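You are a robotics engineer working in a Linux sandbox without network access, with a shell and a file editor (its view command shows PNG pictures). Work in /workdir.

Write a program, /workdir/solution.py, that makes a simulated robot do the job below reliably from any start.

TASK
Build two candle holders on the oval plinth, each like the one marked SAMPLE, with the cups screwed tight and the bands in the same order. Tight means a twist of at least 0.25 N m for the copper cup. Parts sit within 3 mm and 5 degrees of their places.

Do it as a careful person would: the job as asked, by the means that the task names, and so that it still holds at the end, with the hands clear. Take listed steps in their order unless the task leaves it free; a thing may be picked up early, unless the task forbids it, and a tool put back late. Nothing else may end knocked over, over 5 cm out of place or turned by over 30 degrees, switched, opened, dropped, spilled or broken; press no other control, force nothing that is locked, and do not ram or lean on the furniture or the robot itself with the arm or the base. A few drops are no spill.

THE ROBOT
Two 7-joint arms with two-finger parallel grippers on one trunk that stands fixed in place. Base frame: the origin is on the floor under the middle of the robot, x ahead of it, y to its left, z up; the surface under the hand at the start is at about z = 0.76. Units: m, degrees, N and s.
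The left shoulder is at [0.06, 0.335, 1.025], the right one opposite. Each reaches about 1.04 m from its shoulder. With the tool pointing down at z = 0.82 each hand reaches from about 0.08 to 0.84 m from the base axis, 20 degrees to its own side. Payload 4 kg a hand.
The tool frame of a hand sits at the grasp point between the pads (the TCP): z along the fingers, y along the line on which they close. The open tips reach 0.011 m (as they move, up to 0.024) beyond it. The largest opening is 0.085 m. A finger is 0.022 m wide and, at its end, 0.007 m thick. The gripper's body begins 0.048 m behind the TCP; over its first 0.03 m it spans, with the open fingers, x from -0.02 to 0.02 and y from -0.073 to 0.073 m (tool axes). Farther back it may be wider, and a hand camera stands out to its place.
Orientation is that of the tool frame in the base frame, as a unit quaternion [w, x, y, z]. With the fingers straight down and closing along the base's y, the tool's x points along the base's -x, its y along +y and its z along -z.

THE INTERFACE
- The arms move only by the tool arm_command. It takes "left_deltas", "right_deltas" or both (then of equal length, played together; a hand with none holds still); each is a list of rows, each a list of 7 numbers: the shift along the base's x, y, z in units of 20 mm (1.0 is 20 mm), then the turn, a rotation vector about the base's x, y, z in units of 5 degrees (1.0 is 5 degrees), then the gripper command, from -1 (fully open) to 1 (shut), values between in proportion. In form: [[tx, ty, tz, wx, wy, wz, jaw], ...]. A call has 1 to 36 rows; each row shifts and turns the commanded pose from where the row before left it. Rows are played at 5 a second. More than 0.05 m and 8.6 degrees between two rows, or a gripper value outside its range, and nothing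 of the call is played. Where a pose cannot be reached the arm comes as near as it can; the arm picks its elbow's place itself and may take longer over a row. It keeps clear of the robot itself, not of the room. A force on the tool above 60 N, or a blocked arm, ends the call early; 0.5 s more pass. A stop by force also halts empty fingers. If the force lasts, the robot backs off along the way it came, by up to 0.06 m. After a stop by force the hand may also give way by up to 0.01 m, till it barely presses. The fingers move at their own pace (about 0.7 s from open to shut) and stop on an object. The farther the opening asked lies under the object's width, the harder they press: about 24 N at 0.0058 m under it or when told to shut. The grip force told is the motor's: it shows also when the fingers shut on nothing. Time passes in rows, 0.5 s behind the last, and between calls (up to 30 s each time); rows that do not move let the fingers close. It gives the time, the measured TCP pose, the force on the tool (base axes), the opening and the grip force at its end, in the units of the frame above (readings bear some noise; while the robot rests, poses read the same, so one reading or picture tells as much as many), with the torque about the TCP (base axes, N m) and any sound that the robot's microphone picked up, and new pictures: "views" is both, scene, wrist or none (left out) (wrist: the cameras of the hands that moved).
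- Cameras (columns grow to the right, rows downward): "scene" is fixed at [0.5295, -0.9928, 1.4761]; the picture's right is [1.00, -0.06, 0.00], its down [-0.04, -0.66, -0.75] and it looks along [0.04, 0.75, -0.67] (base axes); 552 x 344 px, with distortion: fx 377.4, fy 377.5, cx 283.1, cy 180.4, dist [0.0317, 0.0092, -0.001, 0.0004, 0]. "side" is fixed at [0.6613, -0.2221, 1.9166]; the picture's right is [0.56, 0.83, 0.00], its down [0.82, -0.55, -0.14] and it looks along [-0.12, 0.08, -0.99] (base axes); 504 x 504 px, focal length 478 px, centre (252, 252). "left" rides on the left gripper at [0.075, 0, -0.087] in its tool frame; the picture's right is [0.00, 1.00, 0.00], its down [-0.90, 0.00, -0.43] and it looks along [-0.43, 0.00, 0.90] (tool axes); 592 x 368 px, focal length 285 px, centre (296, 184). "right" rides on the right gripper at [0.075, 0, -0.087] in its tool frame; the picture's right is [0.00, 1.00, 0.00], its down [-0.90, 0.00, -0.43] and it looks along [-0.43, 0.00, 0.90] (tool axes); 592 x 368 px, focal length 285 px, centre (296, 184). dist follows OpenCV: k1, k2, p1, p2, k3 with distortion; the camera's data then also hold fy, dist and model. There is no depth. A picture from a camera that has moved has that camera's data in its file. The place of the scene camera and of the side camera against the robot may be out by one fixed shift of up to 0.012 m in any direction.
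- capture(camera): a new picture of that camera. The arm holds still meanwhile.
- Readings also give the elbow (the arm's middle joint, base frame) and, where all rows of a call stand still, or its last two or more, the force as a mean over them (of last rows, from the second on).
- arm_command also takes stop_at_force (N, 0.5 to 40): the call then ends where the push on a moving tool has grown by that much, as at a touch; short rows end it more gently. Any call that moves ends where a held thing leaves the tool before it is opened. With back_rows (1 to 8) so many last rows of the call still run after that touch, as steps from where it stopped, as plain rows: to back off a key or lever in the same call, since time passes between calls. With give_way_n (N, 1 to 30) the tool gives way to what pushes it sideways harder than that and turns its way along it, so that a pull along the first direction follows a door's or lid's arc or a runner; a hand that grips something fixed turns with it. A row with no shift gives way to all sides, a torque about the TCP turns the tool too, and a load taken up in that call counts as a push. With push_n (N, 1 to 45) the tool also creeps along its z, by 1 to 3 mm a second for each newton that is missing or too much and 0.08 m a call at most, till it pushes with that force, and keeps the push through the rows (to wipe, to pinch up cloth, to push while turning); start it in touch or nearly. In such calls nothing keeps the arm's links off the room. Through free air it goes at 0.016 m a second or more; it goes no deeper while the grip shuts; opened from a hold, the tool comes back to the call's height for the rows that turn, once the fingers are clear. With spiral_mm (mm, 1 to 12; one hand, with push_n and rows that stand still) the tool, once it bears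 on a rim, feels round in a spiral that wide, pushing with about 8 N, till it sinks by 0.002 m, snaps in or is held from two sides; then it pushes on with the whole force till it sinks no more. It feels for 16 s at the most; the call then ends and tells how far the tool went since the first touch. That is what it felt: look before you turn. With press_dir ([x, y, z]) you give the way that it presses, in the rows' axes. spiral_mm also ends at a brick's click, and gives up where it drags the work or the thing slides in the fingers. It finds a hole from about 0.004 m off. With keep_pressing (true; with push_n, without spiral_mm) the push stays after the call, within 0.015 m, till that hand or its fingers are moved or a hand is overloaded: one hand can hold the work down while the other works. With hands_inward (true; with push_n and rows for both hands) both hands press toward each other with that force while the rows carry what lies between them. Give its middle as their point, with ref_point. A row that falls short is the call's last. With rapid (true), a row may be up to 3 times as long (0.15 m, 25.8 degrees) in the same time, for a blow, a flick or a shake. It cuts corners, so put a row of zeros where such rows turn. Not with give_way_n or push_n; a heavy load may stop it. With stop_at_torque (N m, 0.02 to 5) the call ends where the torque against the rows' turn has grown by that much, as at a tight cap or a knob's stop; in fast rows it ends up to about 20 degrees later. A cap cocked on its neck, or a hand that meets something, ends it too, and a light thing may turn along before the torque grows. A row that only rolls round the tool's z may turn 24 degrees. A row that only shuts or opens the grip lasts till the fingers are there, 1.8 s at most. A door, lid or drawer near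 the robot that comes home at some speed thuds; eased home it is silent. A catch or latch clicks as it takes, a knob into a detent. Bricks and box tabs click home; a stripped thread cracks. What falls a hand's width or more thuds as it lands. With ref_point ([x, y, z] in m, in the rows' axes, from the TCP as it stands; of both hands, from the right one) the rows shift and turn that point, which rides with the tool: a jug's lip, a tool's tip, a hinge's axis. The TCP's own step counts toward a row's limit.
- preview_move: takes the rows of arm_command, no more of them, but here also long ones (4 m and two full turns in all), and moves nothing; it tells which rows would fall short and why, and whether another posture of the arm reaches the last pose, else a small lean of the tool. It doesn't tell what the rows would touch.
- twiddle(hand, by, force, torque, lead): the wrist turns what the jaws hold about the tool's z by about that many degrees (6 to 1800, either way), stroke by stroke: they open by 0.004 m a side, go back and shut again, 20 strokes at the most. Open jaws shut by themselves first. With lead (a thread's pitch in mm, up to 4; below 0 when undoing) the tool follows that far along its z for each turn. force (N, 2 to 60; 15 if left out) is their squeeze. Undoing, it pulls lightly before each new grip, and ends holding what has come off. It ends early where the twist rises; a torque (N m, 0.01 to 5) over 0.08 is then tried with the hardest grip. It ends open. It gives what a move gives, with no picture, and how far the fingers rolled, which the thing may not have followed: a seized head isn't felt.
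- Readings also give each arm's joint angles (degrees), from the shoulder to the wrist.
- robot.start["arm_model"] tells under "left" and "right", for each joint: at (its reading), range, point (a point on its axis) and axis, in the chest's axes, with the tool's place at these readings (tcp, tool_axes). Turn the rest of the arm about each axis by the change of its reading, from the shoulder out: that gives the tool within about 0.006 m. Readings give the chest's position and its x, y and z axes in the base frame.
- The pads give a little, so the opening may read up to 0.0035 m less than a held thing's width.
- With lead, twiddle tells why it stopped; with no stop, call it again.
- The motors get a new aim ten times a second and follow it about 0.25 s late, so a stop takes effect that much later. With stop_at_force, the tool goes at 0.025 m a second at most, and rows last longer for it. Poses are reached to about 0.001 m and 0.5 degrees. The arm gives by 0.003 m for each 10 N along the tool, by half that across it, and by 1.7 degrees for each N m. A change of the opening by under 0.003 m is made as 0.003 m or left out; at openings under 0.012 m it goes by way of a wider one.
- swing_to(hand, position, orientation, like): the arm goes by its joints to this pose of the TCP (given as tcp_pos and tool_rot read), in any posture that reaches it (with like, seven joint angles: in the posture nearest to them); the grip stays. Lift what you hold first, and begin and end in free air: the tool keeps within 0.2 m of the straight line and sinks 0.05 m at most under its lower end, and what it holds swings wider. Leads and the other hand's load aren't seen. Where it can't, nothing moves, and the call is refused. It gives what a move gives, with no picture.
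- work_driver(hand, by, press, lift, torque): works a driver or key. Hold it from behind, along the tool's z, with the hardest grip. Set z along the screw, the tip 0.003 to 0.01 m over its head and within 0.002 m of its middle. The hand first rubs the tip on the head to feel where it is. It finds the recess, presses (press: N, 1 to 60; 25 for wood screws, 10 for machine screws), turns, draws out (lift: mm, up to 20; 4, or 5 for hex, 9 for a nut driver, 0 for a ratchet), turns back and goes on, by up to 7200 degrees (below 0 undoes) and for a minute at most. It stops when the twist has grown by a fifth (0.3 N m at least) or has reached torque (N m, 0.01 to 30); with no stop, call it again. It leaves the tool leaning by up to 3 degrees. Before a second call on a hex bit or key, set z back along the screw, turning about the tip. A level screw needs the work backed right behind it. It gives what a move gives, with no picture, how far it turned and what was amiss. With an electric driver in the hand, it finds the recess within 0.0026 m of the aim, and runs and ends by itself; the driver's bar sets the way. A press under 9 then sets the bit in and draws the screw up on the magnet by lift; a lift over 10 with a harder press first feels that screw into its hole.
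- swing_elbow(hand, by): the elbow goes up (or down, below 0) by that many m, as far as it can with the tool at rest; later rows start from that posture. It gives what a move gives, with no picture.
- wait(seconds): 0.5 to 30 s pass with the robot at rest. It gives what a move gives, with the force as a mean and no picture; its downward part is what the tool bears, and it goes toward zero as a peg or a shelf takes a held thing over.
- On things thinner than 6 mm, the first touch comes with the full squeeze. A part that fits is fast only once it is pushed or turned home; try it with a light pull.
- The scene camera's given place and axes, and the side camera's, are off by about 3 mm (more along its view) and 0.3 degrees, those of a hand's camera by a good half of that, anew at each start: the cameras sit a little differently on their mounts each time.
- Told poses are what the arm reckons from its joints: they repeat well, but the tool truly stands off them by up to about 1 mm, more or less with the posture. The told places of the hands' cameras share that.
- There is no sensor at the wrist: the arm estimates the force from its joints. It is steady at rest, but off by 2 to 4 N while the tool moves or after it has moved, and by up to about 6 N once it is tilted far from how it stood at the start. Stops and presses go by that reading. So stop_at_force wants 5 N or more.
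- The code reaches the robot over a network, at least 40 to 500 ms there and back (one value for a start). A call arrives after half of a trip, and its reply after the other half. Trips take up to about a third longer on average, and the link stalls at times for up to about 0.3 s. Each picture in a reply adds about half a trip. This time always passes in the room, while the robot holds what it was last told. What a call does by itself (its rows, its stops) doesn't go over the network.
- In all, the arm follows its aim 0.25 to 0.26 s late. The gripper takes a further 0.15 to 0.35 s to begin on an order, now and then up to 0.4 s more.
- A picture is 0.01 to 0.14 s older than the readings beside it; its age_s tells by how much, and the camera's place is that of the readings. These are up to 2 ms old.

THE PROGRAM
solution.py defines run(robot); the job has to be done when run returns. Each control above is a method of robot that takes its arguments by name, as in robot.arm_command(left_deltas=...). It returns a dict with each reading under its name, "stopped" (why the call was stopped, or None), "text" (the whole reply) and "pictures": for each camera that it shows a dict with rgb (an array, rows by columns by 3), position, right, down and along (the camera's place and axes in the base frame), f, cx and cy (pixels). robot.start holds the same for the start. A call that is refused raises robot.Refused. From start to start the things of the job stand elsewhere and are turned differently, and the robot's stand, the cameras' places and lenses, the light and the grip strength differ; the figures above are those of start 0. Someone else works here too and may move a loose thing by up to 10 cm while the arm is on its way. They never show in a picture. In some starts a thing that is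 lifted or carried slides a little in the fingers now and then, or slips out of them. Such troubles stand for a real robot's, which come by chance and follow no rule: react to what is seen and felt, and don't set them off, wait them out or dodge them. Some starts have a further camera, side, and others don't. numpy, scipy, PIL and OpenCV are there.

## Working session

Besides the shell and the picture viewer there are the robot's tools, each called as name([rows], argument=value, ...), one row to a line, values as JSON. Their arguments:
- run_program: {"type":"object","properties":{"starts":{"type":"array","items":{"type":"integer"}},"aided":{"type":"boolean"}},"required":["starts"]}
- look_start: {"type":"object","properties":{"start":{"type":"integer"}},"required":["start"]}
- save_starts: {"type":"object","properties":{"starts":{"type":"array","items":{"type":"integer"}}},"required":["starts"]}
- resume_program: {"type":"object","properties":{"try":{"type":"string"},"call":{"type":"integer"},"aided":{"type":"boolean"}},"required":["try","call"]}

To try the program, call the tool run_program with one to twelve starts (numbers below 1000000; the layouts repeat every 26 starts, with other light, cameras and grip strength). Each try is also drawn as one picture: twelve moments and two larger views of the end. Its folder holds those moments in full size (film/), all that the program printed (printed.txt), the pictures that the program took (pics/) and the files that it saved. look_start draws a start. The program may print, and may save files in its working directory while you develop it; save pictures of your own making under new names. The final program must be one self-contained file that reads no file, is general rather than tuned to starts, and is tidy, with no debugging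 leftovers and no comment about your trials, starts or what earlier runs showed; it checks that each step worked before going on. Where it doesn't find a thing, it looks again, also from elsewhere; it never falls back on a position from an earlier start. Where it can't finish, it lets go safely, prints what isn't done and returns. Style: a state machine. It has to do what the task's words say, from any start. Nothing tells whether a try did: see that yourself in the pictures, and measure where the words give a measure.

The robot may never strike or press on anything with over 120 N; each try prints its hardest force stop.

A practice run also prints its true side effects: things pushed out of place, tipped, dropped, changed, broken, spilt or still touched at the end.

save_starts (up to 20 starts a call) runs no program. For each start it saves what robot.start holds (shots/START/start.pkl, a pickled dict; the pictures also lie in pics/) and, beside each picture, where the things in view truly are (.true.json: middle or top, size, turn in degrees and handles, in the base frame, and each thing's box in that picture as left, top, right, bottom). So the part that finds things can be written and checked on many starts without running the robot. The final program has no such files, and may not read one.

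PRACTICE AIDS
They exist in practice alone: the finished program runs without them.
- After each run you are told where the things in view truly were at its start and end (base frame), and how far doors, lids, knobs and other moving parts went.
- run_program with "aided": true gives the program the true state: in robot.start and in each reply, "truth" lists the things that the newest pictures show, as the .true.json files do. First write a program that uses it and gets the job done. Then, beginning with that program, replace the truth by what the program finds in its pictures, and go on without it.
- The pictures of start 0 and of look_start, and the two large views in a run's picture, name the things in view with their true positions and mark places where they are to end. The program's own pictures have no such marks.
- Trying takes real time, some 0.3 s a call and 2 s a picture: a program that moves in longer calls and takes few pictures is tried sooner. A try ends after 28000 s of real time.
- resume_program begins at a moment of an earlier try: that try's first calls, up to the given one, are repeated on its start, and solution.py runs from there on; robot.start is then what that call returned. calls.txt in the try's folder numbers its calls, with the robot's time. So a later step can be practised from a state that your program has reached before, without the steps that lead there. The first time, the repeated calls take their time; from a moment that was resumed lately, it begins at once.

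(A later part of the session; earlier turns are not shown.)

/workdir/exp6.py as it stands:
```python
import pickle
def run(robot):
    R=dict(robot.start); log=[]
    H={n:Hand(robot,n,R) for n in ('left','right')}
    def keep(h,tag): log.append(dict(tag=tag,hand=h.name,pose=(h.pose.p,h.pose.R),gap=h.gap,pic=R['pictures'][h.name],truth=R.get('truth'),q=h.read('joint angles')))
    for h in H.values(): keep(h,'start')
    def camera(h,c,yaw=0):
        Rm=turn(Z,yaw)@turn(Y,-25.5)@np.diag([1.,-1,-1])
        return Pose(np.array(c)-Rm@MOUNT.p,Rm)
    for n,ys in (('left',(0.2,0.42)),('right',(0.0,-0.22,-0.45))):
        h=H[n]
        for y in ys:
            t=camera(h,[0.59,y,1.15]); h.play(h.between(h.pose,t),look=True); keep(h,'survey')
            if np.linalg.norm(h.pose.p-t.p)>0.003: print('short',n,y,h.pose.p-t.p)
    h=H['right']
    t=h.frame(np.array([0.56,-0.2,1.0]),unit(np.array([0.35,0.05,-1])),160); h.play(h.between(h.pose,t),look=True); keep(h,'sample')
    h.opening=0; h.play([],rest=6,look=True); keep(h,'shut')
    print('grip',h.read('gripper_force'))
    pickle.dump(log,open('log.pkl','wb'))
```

```bash
cd /workdir; awk '/== choose \(.bead., -?1\)/{n++} n>=2' runs/014_start13/trace.txt | cut -c1-260 | head -120
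```

```text
== choose ('bead', -1)
   #78 preview_move every row is in reach
  move left cup [ 0.6187 -0.2107  0.7899] -> [ 0.5437 -0.2936  0.76  ] tilt -50 rolls -51 135 cost 0.28 None cpu 0.9
== pick ('cup', 1)
   #79 t=235 l n=21 {'views': 'wrist'} p [0.5446, -0.214, 0.8525] F [1.2, 1.4, -2.0] T [-0.28, -0.12, -0.02] gap 0.0624 q [65, 58, 3, 66, 51, 50, -99]  
   fit pick cup p [ 0.6191 -0.2117  0.7897] moved [ 0.5  0.  -0.1] tilt 93.2 sup 0.69
   #80 t=237 l n=1  p [0.545, -0.2159, 0.8524] F [-0.5, 1.0, -1.0] T [-0.18, -0.36, -0.04] gap 0.0624 q [65, 58, 3, 65, 51, 50, -98]  
   #81 t=238 l n=1  p [0.545, -0.2145, 0.8522] F [-1.0, 1.1, -1.6] T [-0.18, -0.49, -0.09] gap 0.0624 q [65, 58, 3, 66, 51, 50, -98]  
   #82 t=241 l n=12 {'stop_at_force': 7} p [0.5446, -0.2159, 0.7934] F [0.6, 1.1, 0.0] T [-0.25, -0.01, -0.26] gap 0.0624 q [66, 63, 6, 66, 52, 46, -104]  
   #83 t=243 l n=1  p [0.5444, -0.2161, 0.7937] F [0.6, 0.8, 0.0] T [-0.21, -0.01, -0.29] gap 0.0489 q [66, 63, 5, 66, 52, 46, -104]  
== set_down ('cup', 1)
   #84 t=250 l n=32 {'views': 'wrist'} p [0.5372, -0.2916, 0.8491] F [0.9, 1.3, -3.6] T [-0.23, -0.22, -0.19] gap 0.0489 q [61, 64, -16, 60, 77, 56, 75]  
   fit see_hold cup p [ 0.5449 -0.2933  0.7744] moved [-0.3  0.2 -0.2] tilt 0.3 sup 0.67
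   fit see_hold cup p [ 0.5424 -0.2927  0.7755] moved [ 0.7  0.5 -0.1] tilt 2.3 sup 0.73
   #85 t=252 l n=1  p [0.5359, -0.2925, 0.849] F [1.0, 0.8, -3.2] T [-0.16, -0.2, 0.05] gap 0.0489 q [61, 64, -16, 59, 77, 56, 76]  
   #86 t=253 l n=1  p [0.5359, -0.2924, 0.8488] F [1.2, 0.7, -3.2] T [-0.14, -0.19, 0.05] gap 0.0489 q [61, 64, -16, 59, 77, 56, 76]  
   #87 t=256 l n=9 {'stop_at_force': 7} p [0.5357, -0.2927, 0.8353] F [0.4, 0.9, 1.4] T [-0.02, -0.13, 0.04] gap 0.0489 q [61, 65, -16, 60, 78, 55, 74]  
   #88 t=258 l n=1  p [0.5357, -0.2926, 0.8353] F [1.1, 0.7, -1.8] T [-0.16, -0.18, 0.01] gap 0.0621 q [61, 65, -16, 60, 78, 54, 74]  
== choose ('cup', 1)
   #89 preview_move every row is in reach
  move right cup [ 0.5437 -0.2936  0.76  ] -> [ 0.6187 -0.1136  0.818 ] tilt 0 rolls 0 0 cost 0.51 (np.float64(165.0), np.float64(-120.0)) cpu 0.1
== pick ('cup', 1)
   #90 t=266 l n=36  p [0.4823, 0.2153, 0.8327] F [1.6, 1.4, -1.7] T [-0.39, 0.08, -0.03] gap 0.0621 q [3, 28, -18, 123, 44, 16, 6]  
   #91 t=271 l n=18  p [0.4513, 0.5025, 1.0572] F [1.2, -3.0, -0.4] T [0.51, 0.16, -0.01] gap 0.0621 q [-38, 18, -20, 84, 6, 79, -5]  
   #92 t=276 r n=20 {'views': 'wrist'} p [0.5441, -0.2942, 0.91] F [0.4, 0.6, 0.3] T [0.01, -0.02, 0.06] gap 0.0624 q [-13, 34, -27, 90, 17, 60, -14]  
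   fit pick cup p [ 0.5432 -0.2929  0.7588] moved [-0.5 -0.3 -1.2] tilt 0.0 sup 0.68
   #93 t=278 r n=1  p [0.5431, -0.2933, 0.9105] F [0.6, 0.4, 0.1] T [0.08, -0.05, -0.04] gap 0.0624 q [-13, 34, -27, 90, 17, 60, -14]  
   #94 t=279 r n=1  p [0.5432, -0.2925, 0.9104] F [0.7, 0.2, -0.1] T [0.02, 0.02, -0.09] gap 0.0624 q [-13, 34, -28, 90, 17, 60, -14]  
   #95 t=282 r n=11 {'stop_at_force': 7} p [0.5429, -0.2921, 0.8571] F [-0.1, -0.8, 1.3] T [0.04, -0.18, 0.15] gap 0.0624 q [-11, 38, -25, 94, 19, 52, -16]  
   #96 t=284 r n=1  p [0.5429, -0.2925, 0.8572] F [0.0, -1.0, 1.2] T [0.08, -0.16, 0.15] gap 0.0489 q [-11, 38, -25, 94, 19, 52, -16]  
== line_up ('cup', 1)
   #97 t=288 r n=16 {'views': 'wrist'} p [0.5765, -0.1298, 0.9417] F [1.8, -0.8, -1.8] T [0.05, 0.23, -0.14] gap 0.0489 q [6, 41, -30, 71, 20, 72, -14]  
   fit see_hold cup p [ 0.5766 -0.1304  0.8432] moved [-0.7 -0.2 -0.1] tilt 0.4 sup 0.64
   fit see_hold cup p [ 0.5765 -0.1306  0.8435] moved [0.1 0.  0.2] tilt 0.3 sup 0.63
   fit see_seat plinth p [ 0.6133 -0.0592  0.7582] moved [-0.1 -0.5  0.4] tilt 0.0 sup 0.94
== put_on ('cup', 1)
   #98 t=290 r n=1  p [0.6167, -0.1134, 0.9409] F [0.3, -0.8, -1.2] T [0.33, -0.09, -0.04] gap 0.0489 q [9, 47, -28, 59, 21, 78, -12]  
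   #99 t=291 r n=2  p [0.6162, -0.1151, 0.9294] F [0.8, -0.8, -1.3] T [0.36, 0.04, 0.06] gap 0.0489 q [9, 48, -28, 61, 21, 76, -12]  
   #100 t=292 r n=1  p [0.616, -0.1132, 0.9279] F [0.1, -0.9, -1.1] T [0.35, -0.09, 0.02] gap 0.0489 q [9, 48, -28, 61, 21, 76, -12]  
   #101 t=295 r n=8 {'stop_at_force': 7} p [0.6161, -0.1147, 0.9191] F [0.3, -0.9, -2.9] T [0.09, -0.05, -0.11] gap 0.0489 q [8, 48, -28, 61, 21, 75, -12]  
== screw ('cup', 1)
   #102 t=301 r n=15 {'push_n': 12, 'press_dir': [0, 0, -1], 'stop_at_torque': 0.3} p [0.616, -0.1146, 0.9187] F [0.7, -3.7, 10.2] T [0.09, 0.56, -0.1] gap 0.0489 q [22, 44, 2, 63, -2, 72, -118]  
   #103 t=303 r n=1  p [0.616, -0.1145, 0.9188] F [1.6, -0.9, 1.2] T [0.18, 0.14, -0.22] gap 0.0621 q [22, 44, 2, 63, -2, 72, -118]  
   #104 t=311 r n=36  p [0.6133, -0.1151, 0.9105] F [1.1, -0.8, 0.1] T [0.09, 0.26, -0.04] gap 0.0621 q [-2, 57, -59, 64, 47, 82, 138]  
!! screw Trouble('the right arm fell short')
== recover ('cup', 1)
   #105 t=312 r n=1  p [0.6131, -0.1149, 0.9106] F [1.3, -1.0, 0.5] T [0.11, 0.31, -0.05] gap 0.0621 q [-2, 57, -59, 64, 47, 82, 138]  
   #106 t=314 r n=5  p [0.6125, -0.115, 0.9412] F [1.2, -0.1, -0.5] T [0.12, -0.01, -0.24] gap 0.0621 q [-1, 55, -60, 60, 46, 86, 139]  
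== survey ('cup', 1)
   #107 t=321 r n=31  p [0.4508, -0.4995, 1.0596] F [1.8, -0.5, 0.6] T [0.13, 0.16, 0.01] gap 0.0621 q [-36, 17, -17, 84, 5, 79, -4]  
   #108 t=322 l n=1  p [0.4512, 0.5024, 1.0571] F [0.5, -0.7, -0.9] T [0.12, 0.28, 0.05] gap 0.0852 q [-38, 18, -20, 84, 6, 79, -5]  
   #109 t=328 l n=22 {'views': 'wrist'} p [0.5591, 0.1993, 1.039] F [-0.2, -0.1, -0.1] T [-0.09, -0.12, -0.11] gap 0.0852 q [-2, 16, -28, 97, 24, 48, -36]  
   #110 t=332 l n=17 {'views': 'wrist'} p [0.5605, 0.4211, 1.0395] F [-0.4, 0.2, -2.1] T [-0.27, -0.36, -0.04] gap 0.0852 q [-38, 14, -29, 100, 3, 43, 9]  
   #111 t=335 l n=11  p [0.4499, 0.4998, 1.0599] F [1.7, -2.1, -1.0] T [0.19, 0.22, 0.04] gap 0.0852 q [-40, 18, -23, 85, 7, 79, -6]  
   #112 t=337 r n=1  p [0.4506, -0.4993, 1.0595] F [1.1, -0.4, 1.9] T [0.19, 0.14, -0.1] gap 0.0849 q [-36, 17, -17, 84, 5, 79, -4]  
   #113 t=344 r n=33 {'views': 'wrist'} p [0.5605, -0.0006, 1.0394] F [2.2, -1.4, 0.4] T [0.3, 0.18, 0.32] gap 0.0849 q [26, 29, -26, 77, 36, 62, -61]  
   #114 t=348 r n=17 {'views': 'wrist'} p [0.5592, -0.2205, 1.039] F [2.1, -1.0, -0.5] T [0.35, 0.44, 0.23] gap 0.0849 q [-6, 15, -29, 99, 22, 46, -33]  
   #115 t=353 r n=17 {'views': 'wrist'} p [0.5595, -0.451, 1.039] F [2.1, 0.0, 0.0] T [0.11, 0.4, 0.03] gap 0.0849 q [-43, 15, -31, 98, 2, 44, 13]  
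  parts [('candle', [0.512, -0.035], 0.89, ''), ('candle', [0.636, -0.298], 0.89, ''), ('silver band', [0.588, -0.438], 0.86, ''), ('silver band', [0.488, -0.449], 0.84, ''), ('silver band', [0.551, 0.431], 0.83, ''), ('silver band', [0.431, 0.332], 0.77, ''),
== choose ('cup', 1)
   #116 preview_move every row is in reach
  move left cup [0.5034 0.0359 0.7898] -> [0.4906 0.0541 0.76  ] tilt -50 rolls 71 74 cost 0.16 None cpu 0.6
== pick ('cup', 1)
   #117 t=361 r n=10  p [0.45, -0.4997, 1.0605] F [1.8, -0.1, 0.3] T [0.28, 0.35, -0.29] gap 0.0849 q [-39, 18, -22, 84, 6, 79, -5]  
   #118 t=368 l n=30 {'views': 'wrist'} p [0.5128, 0.1101, 0.8517] F [2.0, 1.2, -1.9] T [-0.43, 0.35, -0.07] gap 0.0621 q [-34, 64, -64, 98, 17, 41, 76]  
   fit pick cup p [0.5045 0.0352 0.789 ] moved [ 1.2 -0.8 -0.7] tilt 93.2 sup 0.66
   #119 t=370 l n=1  p [0.5123, 0.1096, 0.8519] F [1.7, 0.9, -1.1] T [-0.15, 0.29, -0.02] gap 0.0621 q [-34, 64, -64, 99, 18, 39, 75]  
   #120 t=371 l n=1  p [0.5131, 0.1091, 0.852] F [0.7, 0.6, -1.2] T [-0.24, 0.02, 0.08] gap 0.0621 q [-34, 64, -64, 99, 17, 40, 75]  
   #121 t=374 l n=12 {'stop_at_force': 7} p [0.5134, 0.1088, 0.792] F [0.6, -0.5, -0.7] T [-0.01, 0.26, 0.05] gap 0.0621 q [-32, 70, -60, 99, 20, 34, 77]  
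   #122 t=376 l n=1  p [0.5132, 0.1092, 0.7921] F [1.1, -0.2, -1.1] T [-0.13, 0.21, 0.02] gap 0.0489 q [-32, 70, -60, 99, 21, 34, 78]  
== set_down ('cup', 1)
   #123 t=381 l n=21 {'views': 'wrist'} p [0.488, 0.0465, 0.8493] F [0.3, -2.2, -2.1] T [0.09, -0.03, -0.03] gap 0.0489 q [48, 61, -15, 65, 48, 95, 34]  
   fit see_hold cup p [0.49   0.0527 0.7749] moved [ 0.1 -0.5 -0.2] tilt 0.3 sup 0.61
   fit see_hold cup p [0.4895 0.0501 0.7759] moved [ 0.6  0.3 -0.3] tilt 2.9 sup 0.71
   #124 t=383 l n=1  p [0.4884, 0.0464, 0.8489] F [0.1, -1.8, -1.5] T [-0.06, -0.06, -0.18] gap 0.0489 q [50, 63, -14, 63, 49, 98, 35]  
   #125 t=384 l n=1  p [0.4888, 0.0477, 0.8497] F [0.1, -1.5, -2.2] T [0.07, -0.03, -0.29] gap 0.0489 q [49, 63, -14, 64, 49, 97, 35]  
   #126 t=387 l n=10 {'stop_at_force': 7} p [0.4891, 0.0472, 0.8354] F [0.6, -1.6, -0.4] T [0.15, -0.01, 0.04] gap 0.0489 q [49, 65, -14, 63, 48, 97, 34] stopped in row 10 (left hand): the force on the tool changed by as much as was asked; the  
   #127 t=388 l n=3 {'stop_at_force': 7} p [0.4891, 0.0471, 0.8354] F [0.2, -1.7, -0.4] T [0.15, -0.03, -0.01] gap 0.0489 q [50, 65, -14, 63, 48, 97, 34] stopped in row 3 (left hand): the force on the tool changed by as much as was asked; the c 
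   #128 t=390 l n=1  p [0.489, 0.0471, 0.8354] F [0.2, -2.3, -0.3] T [0.16, -0.03, 0.01] gap 0.0621 q [50, 65, -14, 63, 48, 97, 34]  
== choose ('cup', 1)
   #129 preview_move right hand would fall short: row 1, 2, 3, 4, 5, 6, 7, 8, 9, 10, 11, 12, 13 (row 1: the arm would meet the other arm; short by 0.073 m and 9.0 degrees; another posture of the arm reaches the last pose)
   #130 preview_move right hand would fall short: row 1, 2, 3, 4, 5, 6, 7, 8, 9, 10, 11, 12, 13 (row 1: the arm would meet the other arm; short by 0.073 m and 9.0 degrees; another posture of the arm reaches the last pose)
   #131 preview_move right hand would fall short: row 1, 2, 3, 4, 5, 6, 7, 8, 9, 10, 11, 12 (row 1: the arm would meet the other arm; short by 0.073 m and 9.0 degrees; another posture of the arm reaches the last pose)
   #132 preview_move right hand would fall short: row 1, 2, 3, 4, 5, 6, 7, 8, 9, 10, 11, 12, 13 (row 1: the arm would meet the other arm; short by 0.07 m and 9.0 degrees; another posture of the arm reaches the last pose)
   #133 preview_move right hand would fall short: row 1, 2, 3, 4, 5, 6, 7, 8, 9, 10, 11, 12, 13 (row 1: the arm would meet the other arm; short by 0.07 m and 9.0 degrees; another posture of the arm reaches the last pose)
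   #134 preview_move right hand would fall short: row 1, 2, 3, 4, 5, 6, 7, 8, 9, 10, 11, 12 (row 1: the arm would meet the other arm; short by 0.07 m and 9.0 degrees; another posture of the arm reaches the last pose)
   #135 preview_move every row is in reach
  move left cup [0.4906 0.0541 0.76  ] -> [ 0.6106 -0.1109  0.818 ] tilt 15 rolls -45 0 cost 1.51 (np.float64(60.0), np.float64(-60.0)) cpu 0.2
== pick ('cup', 1)
   #136 t=398 l n=27 {'views': 'wrist'} p [0.4874, 0.0536, 0.9134] F [0.1, -1.1, -0.1] T [0.17, 0.02, 0.03] gap 0.0621 q [40, 28, 0, 97, 17, 46, -63]  
   fit pick cup p [0.4914 0.0563 0.7599] moved [-0.2  0.2 -0.1] tilt 0.0 sup 0.78
   #137 t=400 l n=1  p [0.4887, 0.0557, 0.9132] F [-0.1, 0.8, -1.1] T [-0.26, -0.16, 0.02] gap 0.0621 q [39, 28, -1, 97, 16, 46, -62]  
   #138 t=402 l n=1  p [0.4889, 0.0559, 0.9131] F [0.1, 0.2, -1.4] T [-0.02, -0.03, -0.08] gap 0.0621 q [40, 28, 0, 97, 17, 46, -63]  
   #139 t=404 l n=11 {'stop_at_force': 7} p [0.4899, 0.0562, 0.8597] F [1.0, -0.1, -1.9] T [-0.07, -0.02, 0.1] gap 0.0621 q [40, 33, 1, 101, 18, 38, -64]  
   #140 t=406 l n=1  p [0.4894, 0.056, 0.8603] F [0.7, 0.3, -2.3] T [-0.13, 0.0, -0.01] gap 0.0489 q [40, 33, 1, 101, 18, 38, -65]  
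== line_up ('cup', 1)
   #141 t=410 l n=15 {'views': 'wrist'} p [0.5735, -0.0796, 0.9427] F [-1.6, 3.8, -2.2] T [0.08, 0.36, 0.01] gap 0.0489 q [28, 44, -21, 65, 18, 59, -11]  
   fit see_hold cup p [ 0.5752 -0.0806  0.8423] moved [ 0.6 -0.4  0.1] tilt 0.4 sup 0.30
   fit see_hold cup p [ 0.5507 -0.061   0.8384] moved [-1.   0.6 -0.3] tilt 15.9 sup 0.68
   fit see_seat plinth p [ 0.5989 -0.0621  0.7601] moved [0.3 0.1 0. ] tilt 0.0 sup 0.70
== put_on ('cup', 1)
   #142 t=412 l n=2  p [0.612, -0.1163, 0.9418] F [-0.5, 3.2, -3.3] T [-0.13, 0.45, -0.24] gap 0.0489 q [24, 43, -28, 75, 32, 37, -22]  
   #143 t=413 l n=1  p [0.6117, -0.1163, 0.9421] F [-0.7, 3.9, 0.3] T [-0.08, 0.42, -0.11] gap 0.0489 q [24, 43, -27, 76, 32, 36, -22]  
   #144 t=414 l n=1  p [0.612, -0.1153, 0.9367] F [0.2, 2.2, -2.5] T [-0.33, 0.06, -0.02] gap 0.0489 q [25, 43, -27, 76, 32, 37, -23]  
   #145 t=416 l n=7 {'stop_at_force': 7} p [0.6109, -0.1157, 0.9296] F [0.5, 0.8, -3.9] T [-0.3, -0.1, -0.01] gap 0.0489 q [25, 44, -26, 76, 33, 36, -23]  
== screw ('cup', 1)
   #146 t=419 l n=8 {'push_n': 12, 'press_dir': [0, 0, -1], 'stop_at_torque': 0.3} p [0.6116, -0.1117, 0.8868] F [-3.0, 7.3, 2.3] T [-0.08, 0.11, 0.24] gap 0.0489 q [7, 67, -60, 54, 30, 62, 55]  
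   #147 t=421 l n=1  p [0.6111, -0.1104, 0.8857] F [-1.4, 1.6, -3.9] T [-0.13, 0.01, -0.09] gap 0.0621 q [7, 67, -60, 54, 30, 62, 55]  
   #148 t=425 l n=16  p [0.6101, -0.1215, 0.9272] F [-0.3, 1.4, -1.2] T [-0.23, -0.18, -0.12] gap 0.0621 q [52, 55, 3, 49, 28, 69, -80]  
!! screw Trouble('the left arm fell short')
== recover ('cup', 1)
   #149 t=426 l n=1  p [0.6105, -0.1216, 0.9273] F [-2.2, 0.5, -1.4] T [-0.09, -0.18, -0.15] gap 0.0621 q [52, 55, 3, 49, 28, 69, -80]  
   #150 t=428 l n=5  p [0.6109, -0.121, 0.9569] F [-0.8, -0.3, -1.8] T [0.05, -0.16, 0.03] gap 0.0621 q [52, 54, 3, 46, 28, 73, -78]  
== survey ('cup', 1)
   #151 t=430 l n=1  p [0.6109, -0.1207, 0.9567] F [-0.6, -0.1, -2.0] T [0.0, -0.16, 0.04] gap 0.0852 q [52, 54, 3, 46, 28, 73, -78]  
   #152 t=435 l n=23 {'views': 'wrist'} p [0.5598, 0.1995, 1.0396] F [0.2, 0.8, -1.0] T [-0.28, -0.11, -0.02] gap 0.0852 q [11, 14, -10, 98, 16, 45, -30]  
   #153 t=439 l n=17 {'views': 'wrist'} p [0.5594, 0.4211, 1.039] F [-0.5, -0.2, -2.4] T [-0.12, -0.2, 0.04] gap 0.0852 q [-20, 12, -7, 100, -6, 44, 17]  
   #154 t=442 l n=11  p [0.4493, 0.5002, 1.06] F [0.2, -1.9, -0.5] T [0.27, -0.02, -0.16] gap 0.0852 q [-22, 16, 2, 85, 0, 79, 1]  
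   #155 t=444 r n=1  p [0.4502, -0.4998, 1.0604] F [2.0, -1.0, 0.1] T [0.2, 0.4, 0.12] gap 0.0849 q [-39, 18, -22, 84, 6, 79, -5]  
   #156 t=451 r n=33 {'views': 'wrist'} p [0.5601, -0.0003, 1.0394] F [2.6, -1.1, 1.3] T [0.56, 0.28, 0.11] gap 0.0849 q [25, 30, -29, 78, 38, 62, -62]  
```

View /workdir/runs/014_start13/film.png

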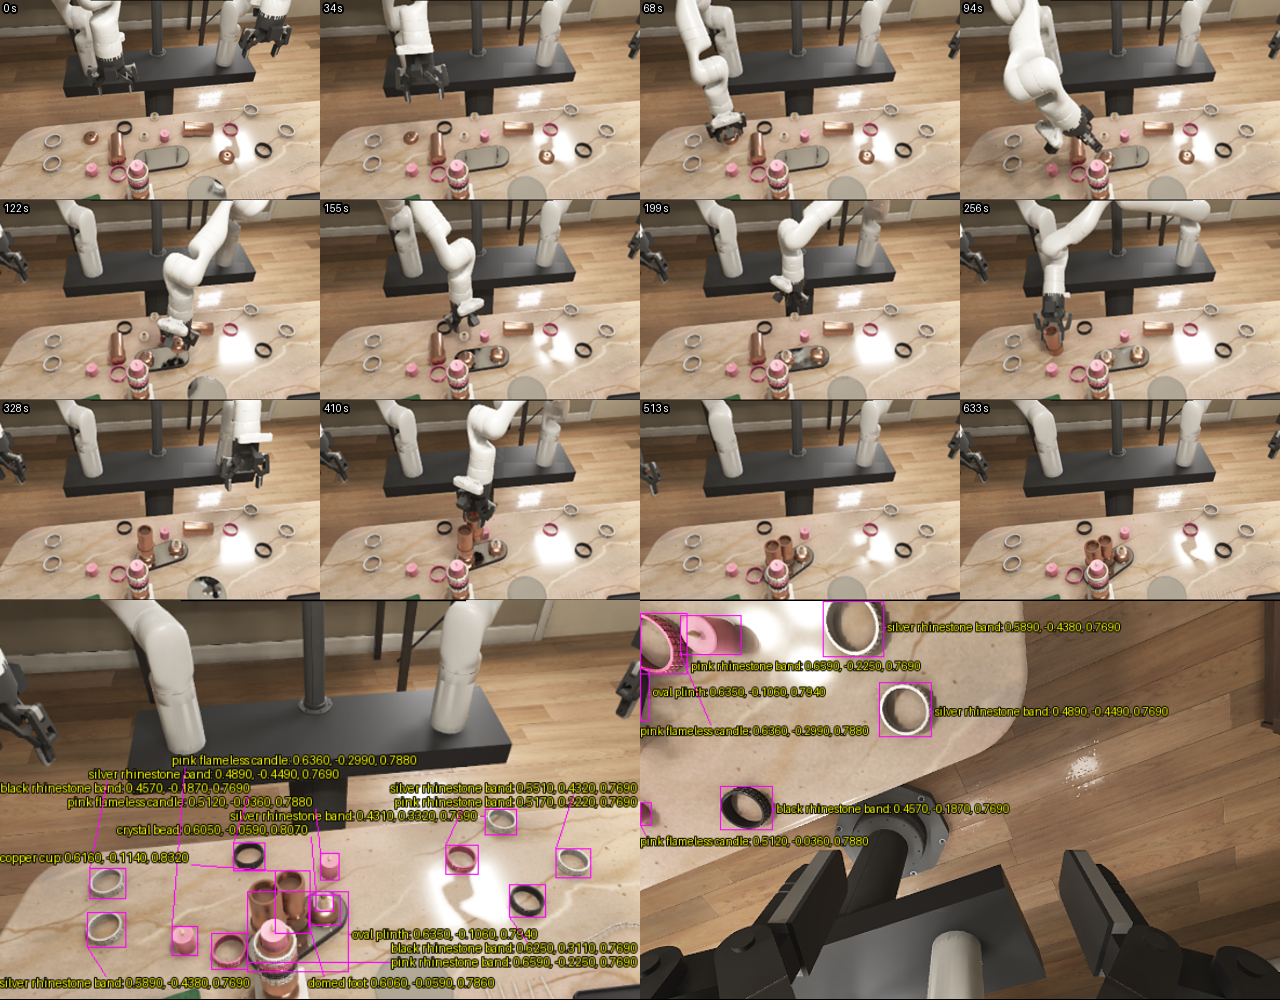

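```bash
cd /workdir && awk '/== put_on \(.cup/{n++} n>=1' runs/014_start1/trace.txt | cut -c1-230 | head -24; grep -n "def stroke" -A28 exp6.py | head -60; tail -30 runs/010_start0/printed.txt | cut -c1-200
```

```text
== put_on ('cup', -1)
   #96 t=243 r n=1  p [0.641, -0.0398, 0.9411] F [-1.6, -0.9, -3.0] T [-0.21, -0.23, 0.0] gap 0.0488 q [26, 53, 0, 42, 0, 85, 0]  
   #97 t=243 r n=1  p [0.6398, -0.0403, 0.9295] F [0.7, -2.3, -2.8] T [0.01, -0.02, -0.03] gap 0.0488 q [26, 53, 0, 44, 0, 83, 0]  
   #98 t=244 r n=1  p [0.6411, -0.0404, 0.93] F [-0.1, -1.7, -4.3] T [-0.05, 0.01, -0.12] gap 0.0488 q [26, 53, -1, 45, 0, 82, 0]  
   #99 t=247 r n=10 {'stop_at_force': 7} p [0.6406, -0.04, 0.9203] F [0.6, -0.1, -3.6] T [-0.2, 0.07, 0.01] gap 0.0488 q [26, 53, 0, 45, 0, 82, 0]  
== screw ('cup', -1)
   #100 t=250 r n=15 {'push_n': 12, 'press_dir': [0, 0, -1], 'stop_at_torque': 0.3} p [0.6406, -0.0397, 0.9201] F [-0.3, -2.0, -1.3] T [-0.02, 0.03, 0.31] gap 0.0488 q [31, 53, 14, 46, -11, 82, -68] stopped in row 10 (right hand):
   #101 t=251 r n=1  p [0.6406, -0.0397, 0.9201] F [-0.7, -1.9, -1.2] T [0.01, 0.01, 0.36] gap 0.062 q [31, 53, 14, 46, -11, 82, -68]  
   #102 t=252 r n=1  p [0.6413, -0.041, 0.9197] F [-0.7, -1.7, -1.3] T [-0.05, -0.03, 0.31] gap 0.062 q [31, 54, 14, 45, -11, 82, -68]  
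   #103 t=254 r n=1  p [0.6416, -0.0406, 0.9198] F [-0.4, -1.6, -0.9] T [-0.05, -0.07, 0.29] gap 0.0488 q [31, 54, 14, 45, -11, 82, -68]  
   #104 t=256 r n=6 {'push_n': 16, 'press_dir': [0, 0, -1]} p [0.6415, -0.0407, 0.9197] F [-4.0, -2.6, 15.3] T [-0.39, 0.33, -0.11] gap 0.0488 q [32, 54, 16, 45, -13, 82, -78]  
   #105 t=257 r n=1  p [0.6415, -0.0408, 0.9198] F [-0.2, -0.1, -2.8] T [-0.29, -0.08, -0.16] gap 0.062 q [32, 54, 16, 45, -13, 82, -78]  
   #106 t=264 r n=32  p [0.6393, -0.0412, 0.9071] F [-1.1, -1.0, -2.4] T [-0.14, -0.17, 0.0] gap 0.062 q [16, 57, -33, 46, 28, 82, 152]  
!! screw Trouble('the right arm fell short')
== recover ('cup', -1)
   #107 t=265 r n=1  p [0.639, -0.0408, 0.9066] F [-1.2, -1.2, -2.6] T [-0.1, -0.29, 0.05] gap 0.062 q [16, 57, -33, 46, 27, 82, 152]  
   #108 t=267 r n=5  p [0.6389, -0.0408, 0.9364] F [-0.4, -3.4, -1.5] T [0.38, -0.16, 0.11] gap 0.062 q [16, 56, -33, 42, 27, 87, 153]  
== survey ('cup', -1)
   #109 t=274 r n=32  p [0.4499, -0.4991, 1.0599] F [-2.0, -1.9, -0.9] T [-0.07, -0.41, -0.06] gap 0.062 q [-12, 16, 15, 85, -4, 80, 5]  
   #110 t=275 l n=1  p [0.4508, 0.4992, 1.0596] F [0.6, 0.3, -0.6] T [-0.2, 0.09, 0.19] gap 0.085 q [-56, 23, -48, 84, 17, 81, -15]  
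   #111 t=280 l n=22 {'views': 'wrist'} p [0.5607, 0.2006, 1.0391] F [0.6, 1.6, -1.1] T [-0.17, 0.02, 0.01] gap 0.085 q [-18, 20, -50, 97, 35, 51, -46]  
   #112 t=284 l n=17 {'views': 'wrist'} p [0.5596, 0.4196, 1.0399] F [1.1, 0.9, -1.5] T [-0.34, 0.06, 0.07] gap 0.085 q [-58, 21, -59, 99, 22, 45, -7]  
   #113 t=287 l n=11  p [0.4489, 0.5012, 1.0594] F [0.3, -0.1, 0.1] T [0.08, 0.07, 0.2] gap 0.085 q [-57, 23, -50, 84, 18, 82, -16]  
   #114 t=288 r n=1  p [0.4501, -0.4988, 1.0597] F [-2.2, -2.2, -0.3] T [-0.07, -0.37, -0.18] gap 0.0846 q [-12, 16, 15, 85, -4, 80, 5]  
stroke t89 yaw 132.4 [0.6574, -0.119, 0.911] [0.2, 1.2, 7.2] [0.0, 0.64, -0.02] [('ova', 89.0, 0.794, 0), ('cop', 124.0, 0.878, 0)] []
regrip t97 yaw -66.0 [0.6582, -0.12, 0.9111] [0.7, -1.1, 0.3] [0.31, 0.16, -0.05] [('ova', 89.0, 0.794, 0), ('cop', 124.0, 0.878, 0)] []
stroke t105 yaw 78.3 [0.6579, -0.1197, 0.9102] [-0.8, -0.7, 8.6] [0.17, 0.45, -0.02] [('ova', 89.0, 0.794, 0), ('cop', -92.0, 0.877, 0)] []
regrip t114 yaw -66.0 [0.658, -0.1198, 0.9106] [2.6, 3.1, -1.0] [-0.2, 0.36, -0.02] [('ova', 89.0, 0.794, 0), ('cop', -92.0, 0.877, 0)] []
stroke t122 yaw 78.1 [0.6579, -0.1202, 0.9098] [-0.2, -0.3, 6.4] [0.01, 0.39, 0.0] [('ova', 89.0, 0.794, 0), ('cop', 53.0, 0.877, 0)] []
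regrip t131 yaw -65.9 [0.6584, -0.1207, 0.9121] [1.2, -0.5, 1.1] [0.12, 0.35, 0.03] [('ova', 89.0, 0.794, 0), ('cop', 53.0, 0.877, 0)] []
stroke t138 yaw 78.1 [0.6583, -0.1193, 0.9115] [-1.0, 1.2, 9.0] [0.05, 0.41, 0.08] [('ova', 89.0, 0.794, 0), ('cop', -163.0, 0.876, 0)] []
regrip t147 yaw -65.9 [0.6584, -0.1203, 0.9111] [2.2, 0.0, 0.6] [0.03, 0.19, -0.15] [('ova', 89.0, 0.794, 0), ('cop', -163.0, 0.876, 0)] []
stroke t150 yaw -115.2 [0.6581, -0.1203, 0.9109] [1.3, 0.3, -0.5] [0.08, 0.29, -0.01] [('ova', 89.0, 0.794, 0), ('cop', 147.0, 0.876, 0)] ['stopped in row 5 (right hand): the torque grew by the amount
still right t=151.3 pos [ 0.6581 -0.1203  0.9109]  F [0.8, 0.2, -0.5] T [0.03, 0.28, 0.01] gap 0.0484 23.8 q [1.1, 60.3, -55.3, 50.9, 45.6, 85.5, 23.9]  
tight t154 yaw -122.0 [0.658, -0.1203, 0.9106] [-0.1, -0.6, 0.5] [0.0, 0.34, 0.16] [('ova', 89.0, 0.794, 0), ('cop', 140.0, 0.876, 0)] ['stopped in row 6 (right hand): the torque grew by the amount as
wait t155 yaw -122.0 [0.658, -0.1203, 0.9107] [-0.2, -0.7, 0.4] [0.03, 0.3, 0.15] [('ova', 89.0, 0.794, 0), ('cop', 140.0, 0.876, 0)] []
165.61705946922302
```

```bash
cd /workdir && cat exp5.py | head -60; sed -n 1,53p tools/explib.py | grep -n "def \|arm_command" ; grep -n "^10[2-6] " runs/014_start1/calls.txt
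```

```text
def rep(x,tag):
    L=x.last; R=x.pose('right')[1]
    print(tag,'t%.0f'%L['time'],'yaw %.1f'%np.degrees(np.arctan2(-R[0,1],R[1,1])),L['right_tcp_pos'],L['right_force'],L['right_torque'],[(t['yaw'],t['centre'][2]) for t in L['truth'] if ('cup' in t['name'] and t['tilt']<19) or 'plinth' in t['name']],[l[:18] for l in L['text'].split('\n') if not l.startswith(('left_','right_','chest','time')) and 'joints allow' not in l])
def run(robot):
    x=X(robot); h='right'; x.jaw[h]=1
    rod=np.array([0.6585,-0.1205]); D=dict(press_dir=[0,0,-1])
    t0=time.time()
    def regrip():
        x.jaw[h]=jawfor(0.062); x.last=robot.arm_command(right_deltas=[[0]*6+[x.jaw[h]]]); rep(x,'open')
        x.go(h,[*rod,0.909],ori(-120,-20),quiet=True); x.go(h,[*rod,0.909],ori(-120,-20),quiet=True)
        x.jaw[h]=1; x.last=robot.arm_command(right_deltas=[[0]*6+[1]]); rep(x,'regrip')
    x.jaw[h]=jawfor(0.062); x.last=robot.arm_command(right_deltas=[[0]*6+[x.jaw[h]]])
    done=False
    for k in range(9):
        regrip()
        x.last=robot.arm_command(right_deltas=[[0,0,0,0,0,-8/5,1]]*12,push_n=12,stop_at_torque=0.3,**D); rep(x,'stroke')
        if x.last['stopped']:
            for j in range(7):
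                x.last=robot.arm_command(right_deltas=[[0,0,0,0,0,-0.5,1]]*2+[[0]*6+[1]]*2,push_n=14,keep_pressing=True,**D); rep(x,'probe')
                if j==1 and x.last['right_torque'][2]<0.3: break
            else: done=True
        if done: break
    regrip()
    for j in range(8):
        x.last=robot.arm_command(right_deltas=[[0,0,0,0,0,0.3,1]]*2+[[0]*6+[1]]*2,push_n=14,keep_pressing=True,**D); rep(x,'undo')
    print(time.time()-t0)
5:def Rz(d): return Rot.from_euler('z',d,degrees=True).as_matrix()
6:def Ry(d): return Rot.from_euler('y',d,degrees=True).as_matrix()
7:def Rx(d): return Rot.from_euler('x',d,degrees=True).as_matrix()
8:def ori(yaw=0,pitch=0): return Rz(yaw)@Ry(-pitch)@DOWN
11:    def __init__(s,robot):
13:    def pose(s,h):
15:    def rows(s,h,p,R=None,jaw=None,step=0.04,ang=8.0):
22:    def go(s,h,p,R=None,jaw=None,step=0.04,ang=8.0,quiet=False,**k):
25:            s.last=s.r.arm_command(**{h+'_deltas':rows[i:i+36]},**k)
29:    def show(s,h,tag,p=None):
32:    def grip(s,h,gap):
34:        s.last=s.r.arm_command(**{h+'_deltas':[[0]*6+[s.jaw[h]]]}); s.show(h,'grip')
35:    def cap(s,c,tag=''):
37:    def lookat(s,h,pt,dist,yaw=0,pitch=0,tag=''):
40:def tipz(gap): return 0.024-0.0572+np.sqrt(0.0572**2-(gap/2-0.005)**2)
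41:def still(x,h,n=2,views='wrist',tag='still',**k):
42:    x.last=x.r.arm_command(**{h+'_deltas':[[0]*6+[x.jaw[h]]]*n},views=views,**k); x.show(h,tag)
44:def say(x):
46:def jawfor(g): return 1-2*g/0.085
47:def pick(x,h,xy,z,width,yaw=0,up=0.88):
52:def tr(x,name):
102:102 252.2 s arm_command
103:103 254.1 s arm_command
104:104 255.8 s arm_command
105:105 257.4 s arm_command
106:106 264.5 s arm_command
```

```bash
cd /workdir && cat > solution.py <<'E'
import numpy as np
def run(robot):
    J=1-2*0.062/0.085
    def c(tag,rows,**k):
        r=robot.arm_command(right_deltas=rows,**k)
        extra=[l[:200] for l in r['text'].split('\n') if not l.startswith(('left_','right_','chest','time'))]
        print(tag,'t%.1f'%r['time'],r['right_tcp_pos'],r['right_force'],r['right_torque'][2],r['right_finger_gap'],round(r['right_joint angles'][6]),extra); return r
    P=dict(push_n=12,press_dir=[0,0,-1])
    z0=robot.start['right_tcp_pos'][2]
    def fix(r,jaw):
        return c(' fix',[[0,0,(z0-r['right_tcp_pos'][2])/0.02,0,0,0,jaw]])
    # a
    c('a push',[[0,0,0,0,0,-1.6,1]]*5,**P); c(' open',[[0]*6+[J]]); r=c(' tiny',[[0,0,0.03,0,0,0,J]]); r=fix(r,J); r=c(' back',[[0,0,0,0,0,1.6,J]]*5); r=fix(r,J); c(' shut',[[0]*6+[1]])
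    # b
    c('b push+open+back',[[0,0,0,0,0,-1.6,1]]*5+[[0]*6+[J]]+[[0,0,0,0,0,1.6,J]]*5,**P); r=c(' tiny',[[0,0,0.03,0,0,0,J]]); r=fix(r,J); c(' shut',[[0]*6+[1]])
    # c
    c('c push',[[0,0,0,0,0,-1.6,1]]*5,**P); c(' open+back in push',[[0]*6+[J]]+[[0,0,0,0,0,1.6,J]]*5,**P); r=c(' tiny',[[0,0,0.03,0,0,0,J]]); r=fix(r,J); c(' shut',[[0]*6+[1]])
    # d
    c('d push',[[0,0,0,0,0,-1.6,1]]*5,**P); c(' still shut',[[0]*6+[1]]*2); c(' open',[[0]*6+[J]]); r=c(' back',[[0,0,0,0,0,1.6,J]]*5); r=fix(r,J); c(' shut',[[0]*6+[1]])
    # e
    c('e push',[[0,0,0,0,0,-1.6,1]]*5,**P); c(' tiny shut',[[0,0,0.03,0,0,0,1]]); c(' open',[[0]*6+[J]]); r=c(' back',[[0,0,0,0,0,1.6,J]]*5); r=fix(r,J); c(' shut',[[0]*6+[1]])
    # f no push
    c('f plain',[[0,0,0,0,0,-1.6,1]]*5); c(' open',[[0]*6+[J]]); r=c(' back',[[0,0,0,0,0,1.6,J]]*5); r=fix(r,J); c(' shut',[[0]*6+[1]])
E
```

```text
(no output)
```

resume_program(try="014_start13", call=101, aided=true)

```text
start 13: the program ran to its end; ended at 349 s after 33 calls; force stops 0; side effects: ch cup b is still touched; picture: runs/015_start13/film.png
truly, at the start (base frame, m): oval plinth middle [0.614, -0.059, 0.794], turned -87.0 degrees; domed foot middle [0.634, 0.172, 0.77], turned 150.0 degrees; crystal bead middle [0.414, -0.064, 0.771], turned -131.0 degrees; silver rhinestone band middle [0.431, 0.332, 0.769], turned -33.0 degrees; black rhinestone band middle [0.625, 0.311, 0.769], turned -47.0 degrees; pink rhinestone band middle [0.517, 0.222, 0.769], turned -117.0 degrees; silver rhinestone band middle [0.551, 0.432, 0.769], turned 91.0 degrees; pink flameless candle middle [0.526, -0.038, 0.788], turned -62.0 degrees; domed foot middle [0.487, -0.314, 0.77], turned -2.0 degrees; crystal bead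 middle [0.509, -0.113, 0.771], turned 58.0 degrees; silver rhinestone band middle [0.589, -0.438, 0.769], turned 108.0 degrees; black rhinestone band middle [0.457, -0.187, 0.769], turned -99.0 degrees; pink rhinestone band middle [0.655, -0.212, 0.769], turned -84.0 degrees; silver rhinestone band middle [0.489, -0.449, 0.769], turned -8.0 degrees; pink flameless candle middle [0.636, -0.299, 0.788], turned 65.0 degrees; copper cup middle [0.511, 0.092, 0.787], turned 83.0 degrees
truly, at the end (base frame, m): oval plinth middle [0.614, -0.059, 0.794], turned -87.0 degrees; domed foot middle [0.612, -0.004, 0.786], turned 134.0 degrees; crystal bead middle [0.612, -0.003, 0.807], turned -114.0 degrees; silver rhinestone band middle [0.431, 0.332, 0.769], turned -33.0 degrees; black rhinestone band middle [0.625, 0.311, 0.769], turned -47.0 degrees; pink rhinestone band middle [0.517, 0.222, 0.769], turned -117.0 degrees; silver rhinestone band middle [0.551, 0.432, 0.769], turned 91.0 degrees; pink flameless candle middle [0.526, -0.038, 0.788], turned -62.0 degrees; domed foot middle [0.616, -0.114, 0.786], turned 2.0 degrees; crystal bead middle [0.617, -0.114, 0.807], turned 56.0 degrees; silver rhinestone band middle [0.589, -0.438, 0.769], turned 108.0 degrees; black rhinestone band middle [0.457, -0.187, 0.769], turned -99.0 degrees; pink rhinestone band middle [0.655, -0.212, 0.769], turned -84.0 degrees; silver rhinestone band middle [0.489, -0.449, 0.769], turned -8.0 degrees; pink flameless candle middle [0.636, -0.299, 0.788], turned 65.0 degrees; copper cup middle [0.511, 0.092, 0.787], turned 83.0 degrees
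 0.0489 -10 ["right joints allow a turn about the tool's z of: [190.0, -200.0]"]
d push t323.2 [0.6159, -0.1146, 0.9192] [-3.4, -4.5, 12.0] -0.1 0.0489 -45 ["right joints allow a turn about the tool's z of: [160.0, -250.0]"]
 still shut t324.4 [0.6159, -0.1146, 0.9192] [-3.3, -4.4, 12.0] -0.1 0.0489 -45 ["right joints allow a turn about the tool's z of: [160.0, -250.0]"]
 open t326.2 [0.6159, -0.1146, 0.9192] [0.0, -0.1, 0.3] -0.16 0.0621 -45 ["right joints allow a turn about the tool's z of: [160.0, -240.0]"]
 back t328.0 [0.6161, -0.1144, 0.9113] [-0.6, -0.8, 1.2] -0.1 0.0621 -9 ["right joints allow a turn about the tool's z of: [200.0, -210.0]"]
 fix t329.0 [0.6157, -0.1139, 0.9201] [0.3, -1.0, 0.1] -0.24 0.0621 -9 ["right joints allow a turn about the tool's z of: [190.0, -200.0]"]
 shut t331.1 [0.6162, -0.1148, 0.92] [-0.4, -3.4, 0.3] -0.12 0.0483 -9 ["right joints allow a turn about the tool's z of: [190.0, -200.0]"]
e push t332.9 [0.6161, -0.1144, 0.9198] [-2.1, -4.4, 12.2] -0.01 0.0483 -45 ["right joints allow a turn about the tool's z of: [160.0, -250.0]"]
 tiny shut t333.9 [0.6161, -0.1144, 0.9198] [-1.8, -4.3, 11.1] -0.02 0.0483 -45 ["right joints allow a turn about the tool's z of: [160.0, -250.0]"]
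 open t335.8 [0.616, -0.1144, 0.9198] [0.6, -1.1, 0.7] -0.04 0.0621 -45 ["right joints allow a turn about the tool's z of: [160.0, -240.0]"]
 back t337.5 [0.616, -0.1138, 0.9126] [1.6, -1.1, 0.9] -0.02 0.0621 -9 ["right joints allow a turn about the tool's z of: [200.0, -200.0]"]
 fix t338.5 [0.6158, -0.114, 0.9192] [0.8, -1.2, 0.2] -0.21 0.0621 -9 ["right joints allow a turn about the tool's z of: [190.0, -200.0]"]
 shut t340.6 [0.6161, -0.1148, 0.9191] [2.6, -2.8, 0.4] -0.28 0.0489 -8 ["right joints allow a turn about the tool's z of: [190.0, -200.0]"]
f plain t342.4 [0.6161, -0.1146, 0.9189] [1.1, -3.6, 1.0] -0.14 0.0489 -44 ["right joints allow a turn about the tool's z of: [160.0, -240.0]"]
 open t343.8 [0.6162, -0.1139, 0.9187] [1.6, -1.3, 1.1] -0.15 0.0621 -44 ["right joints allow a turn about the tool's z of: [160.0, -240.0]"]
 back t345.6 [0.6159, -0.1145, 0.9181] [-0.3, -1.6, 0.8] -0.07 0.0621 -8 ["right joints allow a turn about the tool's z of: [190.0, -200.0]"]
 fix t346.6 [0.6155, -0.1144, 0.9197] [-0.3, -1.4, 0.5] -0.08 0.0621 -9 ["right joints allow a turn about the tool's z of: [190.0, -200.0]"]
 shut t348.4 [0.616, -0.1152, 0.9198] [1.4, -3.1, -0.2] 0.0 0.0489 -9 ["right joints allow a turn about the tool's z of: [190.0, -200.0]"]
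```

```bash
cd /workdir; cut -c1-90 runs/015_start13/printed.txt | head -17
```

```text
a push t296.6 [0.6161, -0.1147, 0.9188] [-2.1, -5.3, 12.0] 0.05 0.0489 -47 ["right joints 
 open t298.9 [0.6161, -0.1147, 0.919] [2.1, -1.4, 1.8] 0.02 0.0621 -47 ["right joints allo
 tiny t299.8 [0.6163, -0.1145, 0.9106] [1.5, -0.7, 1.8] 0.01 0.0621 -47 ["right joints all
 fix t300.8 [0.6159, -0.1138, 0.9196] [1.6, -1.4, 1.3] -0.32 0.0621 -47 ["right joints all
 back t302.6 [0.6161, -0.1137, 0.9186] [0.6, -0.4, 0.4] 0.0 0.0621 -11 ["right joints allo
 fix t303.6 [0.616, -0.1138, 0.9198] [0.4, -0.2, 0.6] -0.08 0.0621 -11 ["right joints allo
 shut t305.7 [0.6166, -0.1148, 0.9202] [-0.4, -2.3, 2.9] -0.1 0.0483 -11 ["right joints al
b push+open+back t309.2 [0.6166, -0.1144, 0.9201] [0.8, -0.1, 0.7] 0.05 0.0621 -10 ["right
 tiny t310.2 [0.616, -0.1139, 0.9202] [0.9, 0.0, 0.6] 0.05 0.0621 -10 ["right joints allow
 fix t311.2 [0.6162, -0.1145, 0.9189] [0.6, -0.3, 0.3] 0.1 0.0621 -10 ["right joints allow
 shut t313.3 [0.6162, -0.1148, 0.9192] [0.0, -2.7, 0.7] 0.09 0.0489 -10 ["right joints all
c push t315.1 [0.6162, -0.1148, 0.9191] [-2.1, -4.2, 13.3] -0.06 0.0489 -46 ["right joints
 open+back in push t317.5 [0.6162, -0.115, 0.9117] [-1.1, -0.2, 1.2] -0.02 0.0621 -10 ["ri
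 tiny t318.5 [0.6156, -0.1138, 0.9116] [-0.4, -0.3, 1.0] -0.05 0.0621 -10 ["right joints a
 fix t319.5 [0.6155, -0.1141, 0.9194] [-0.5, -0.7, 0.2] -0.26 0.0621 -10 ["right joints al
 shut t321.4 [0.6159, -0.115, 0.9194] [-0.9, -2.9, 0.5] -0.22 0.0489 -10 ["right joints al
d push t323.2 [0.6159, -0.1146, 0.9192] [-3.4, -4.5, 12.0] -0.1 0.0489 -45 ["right joints 
```

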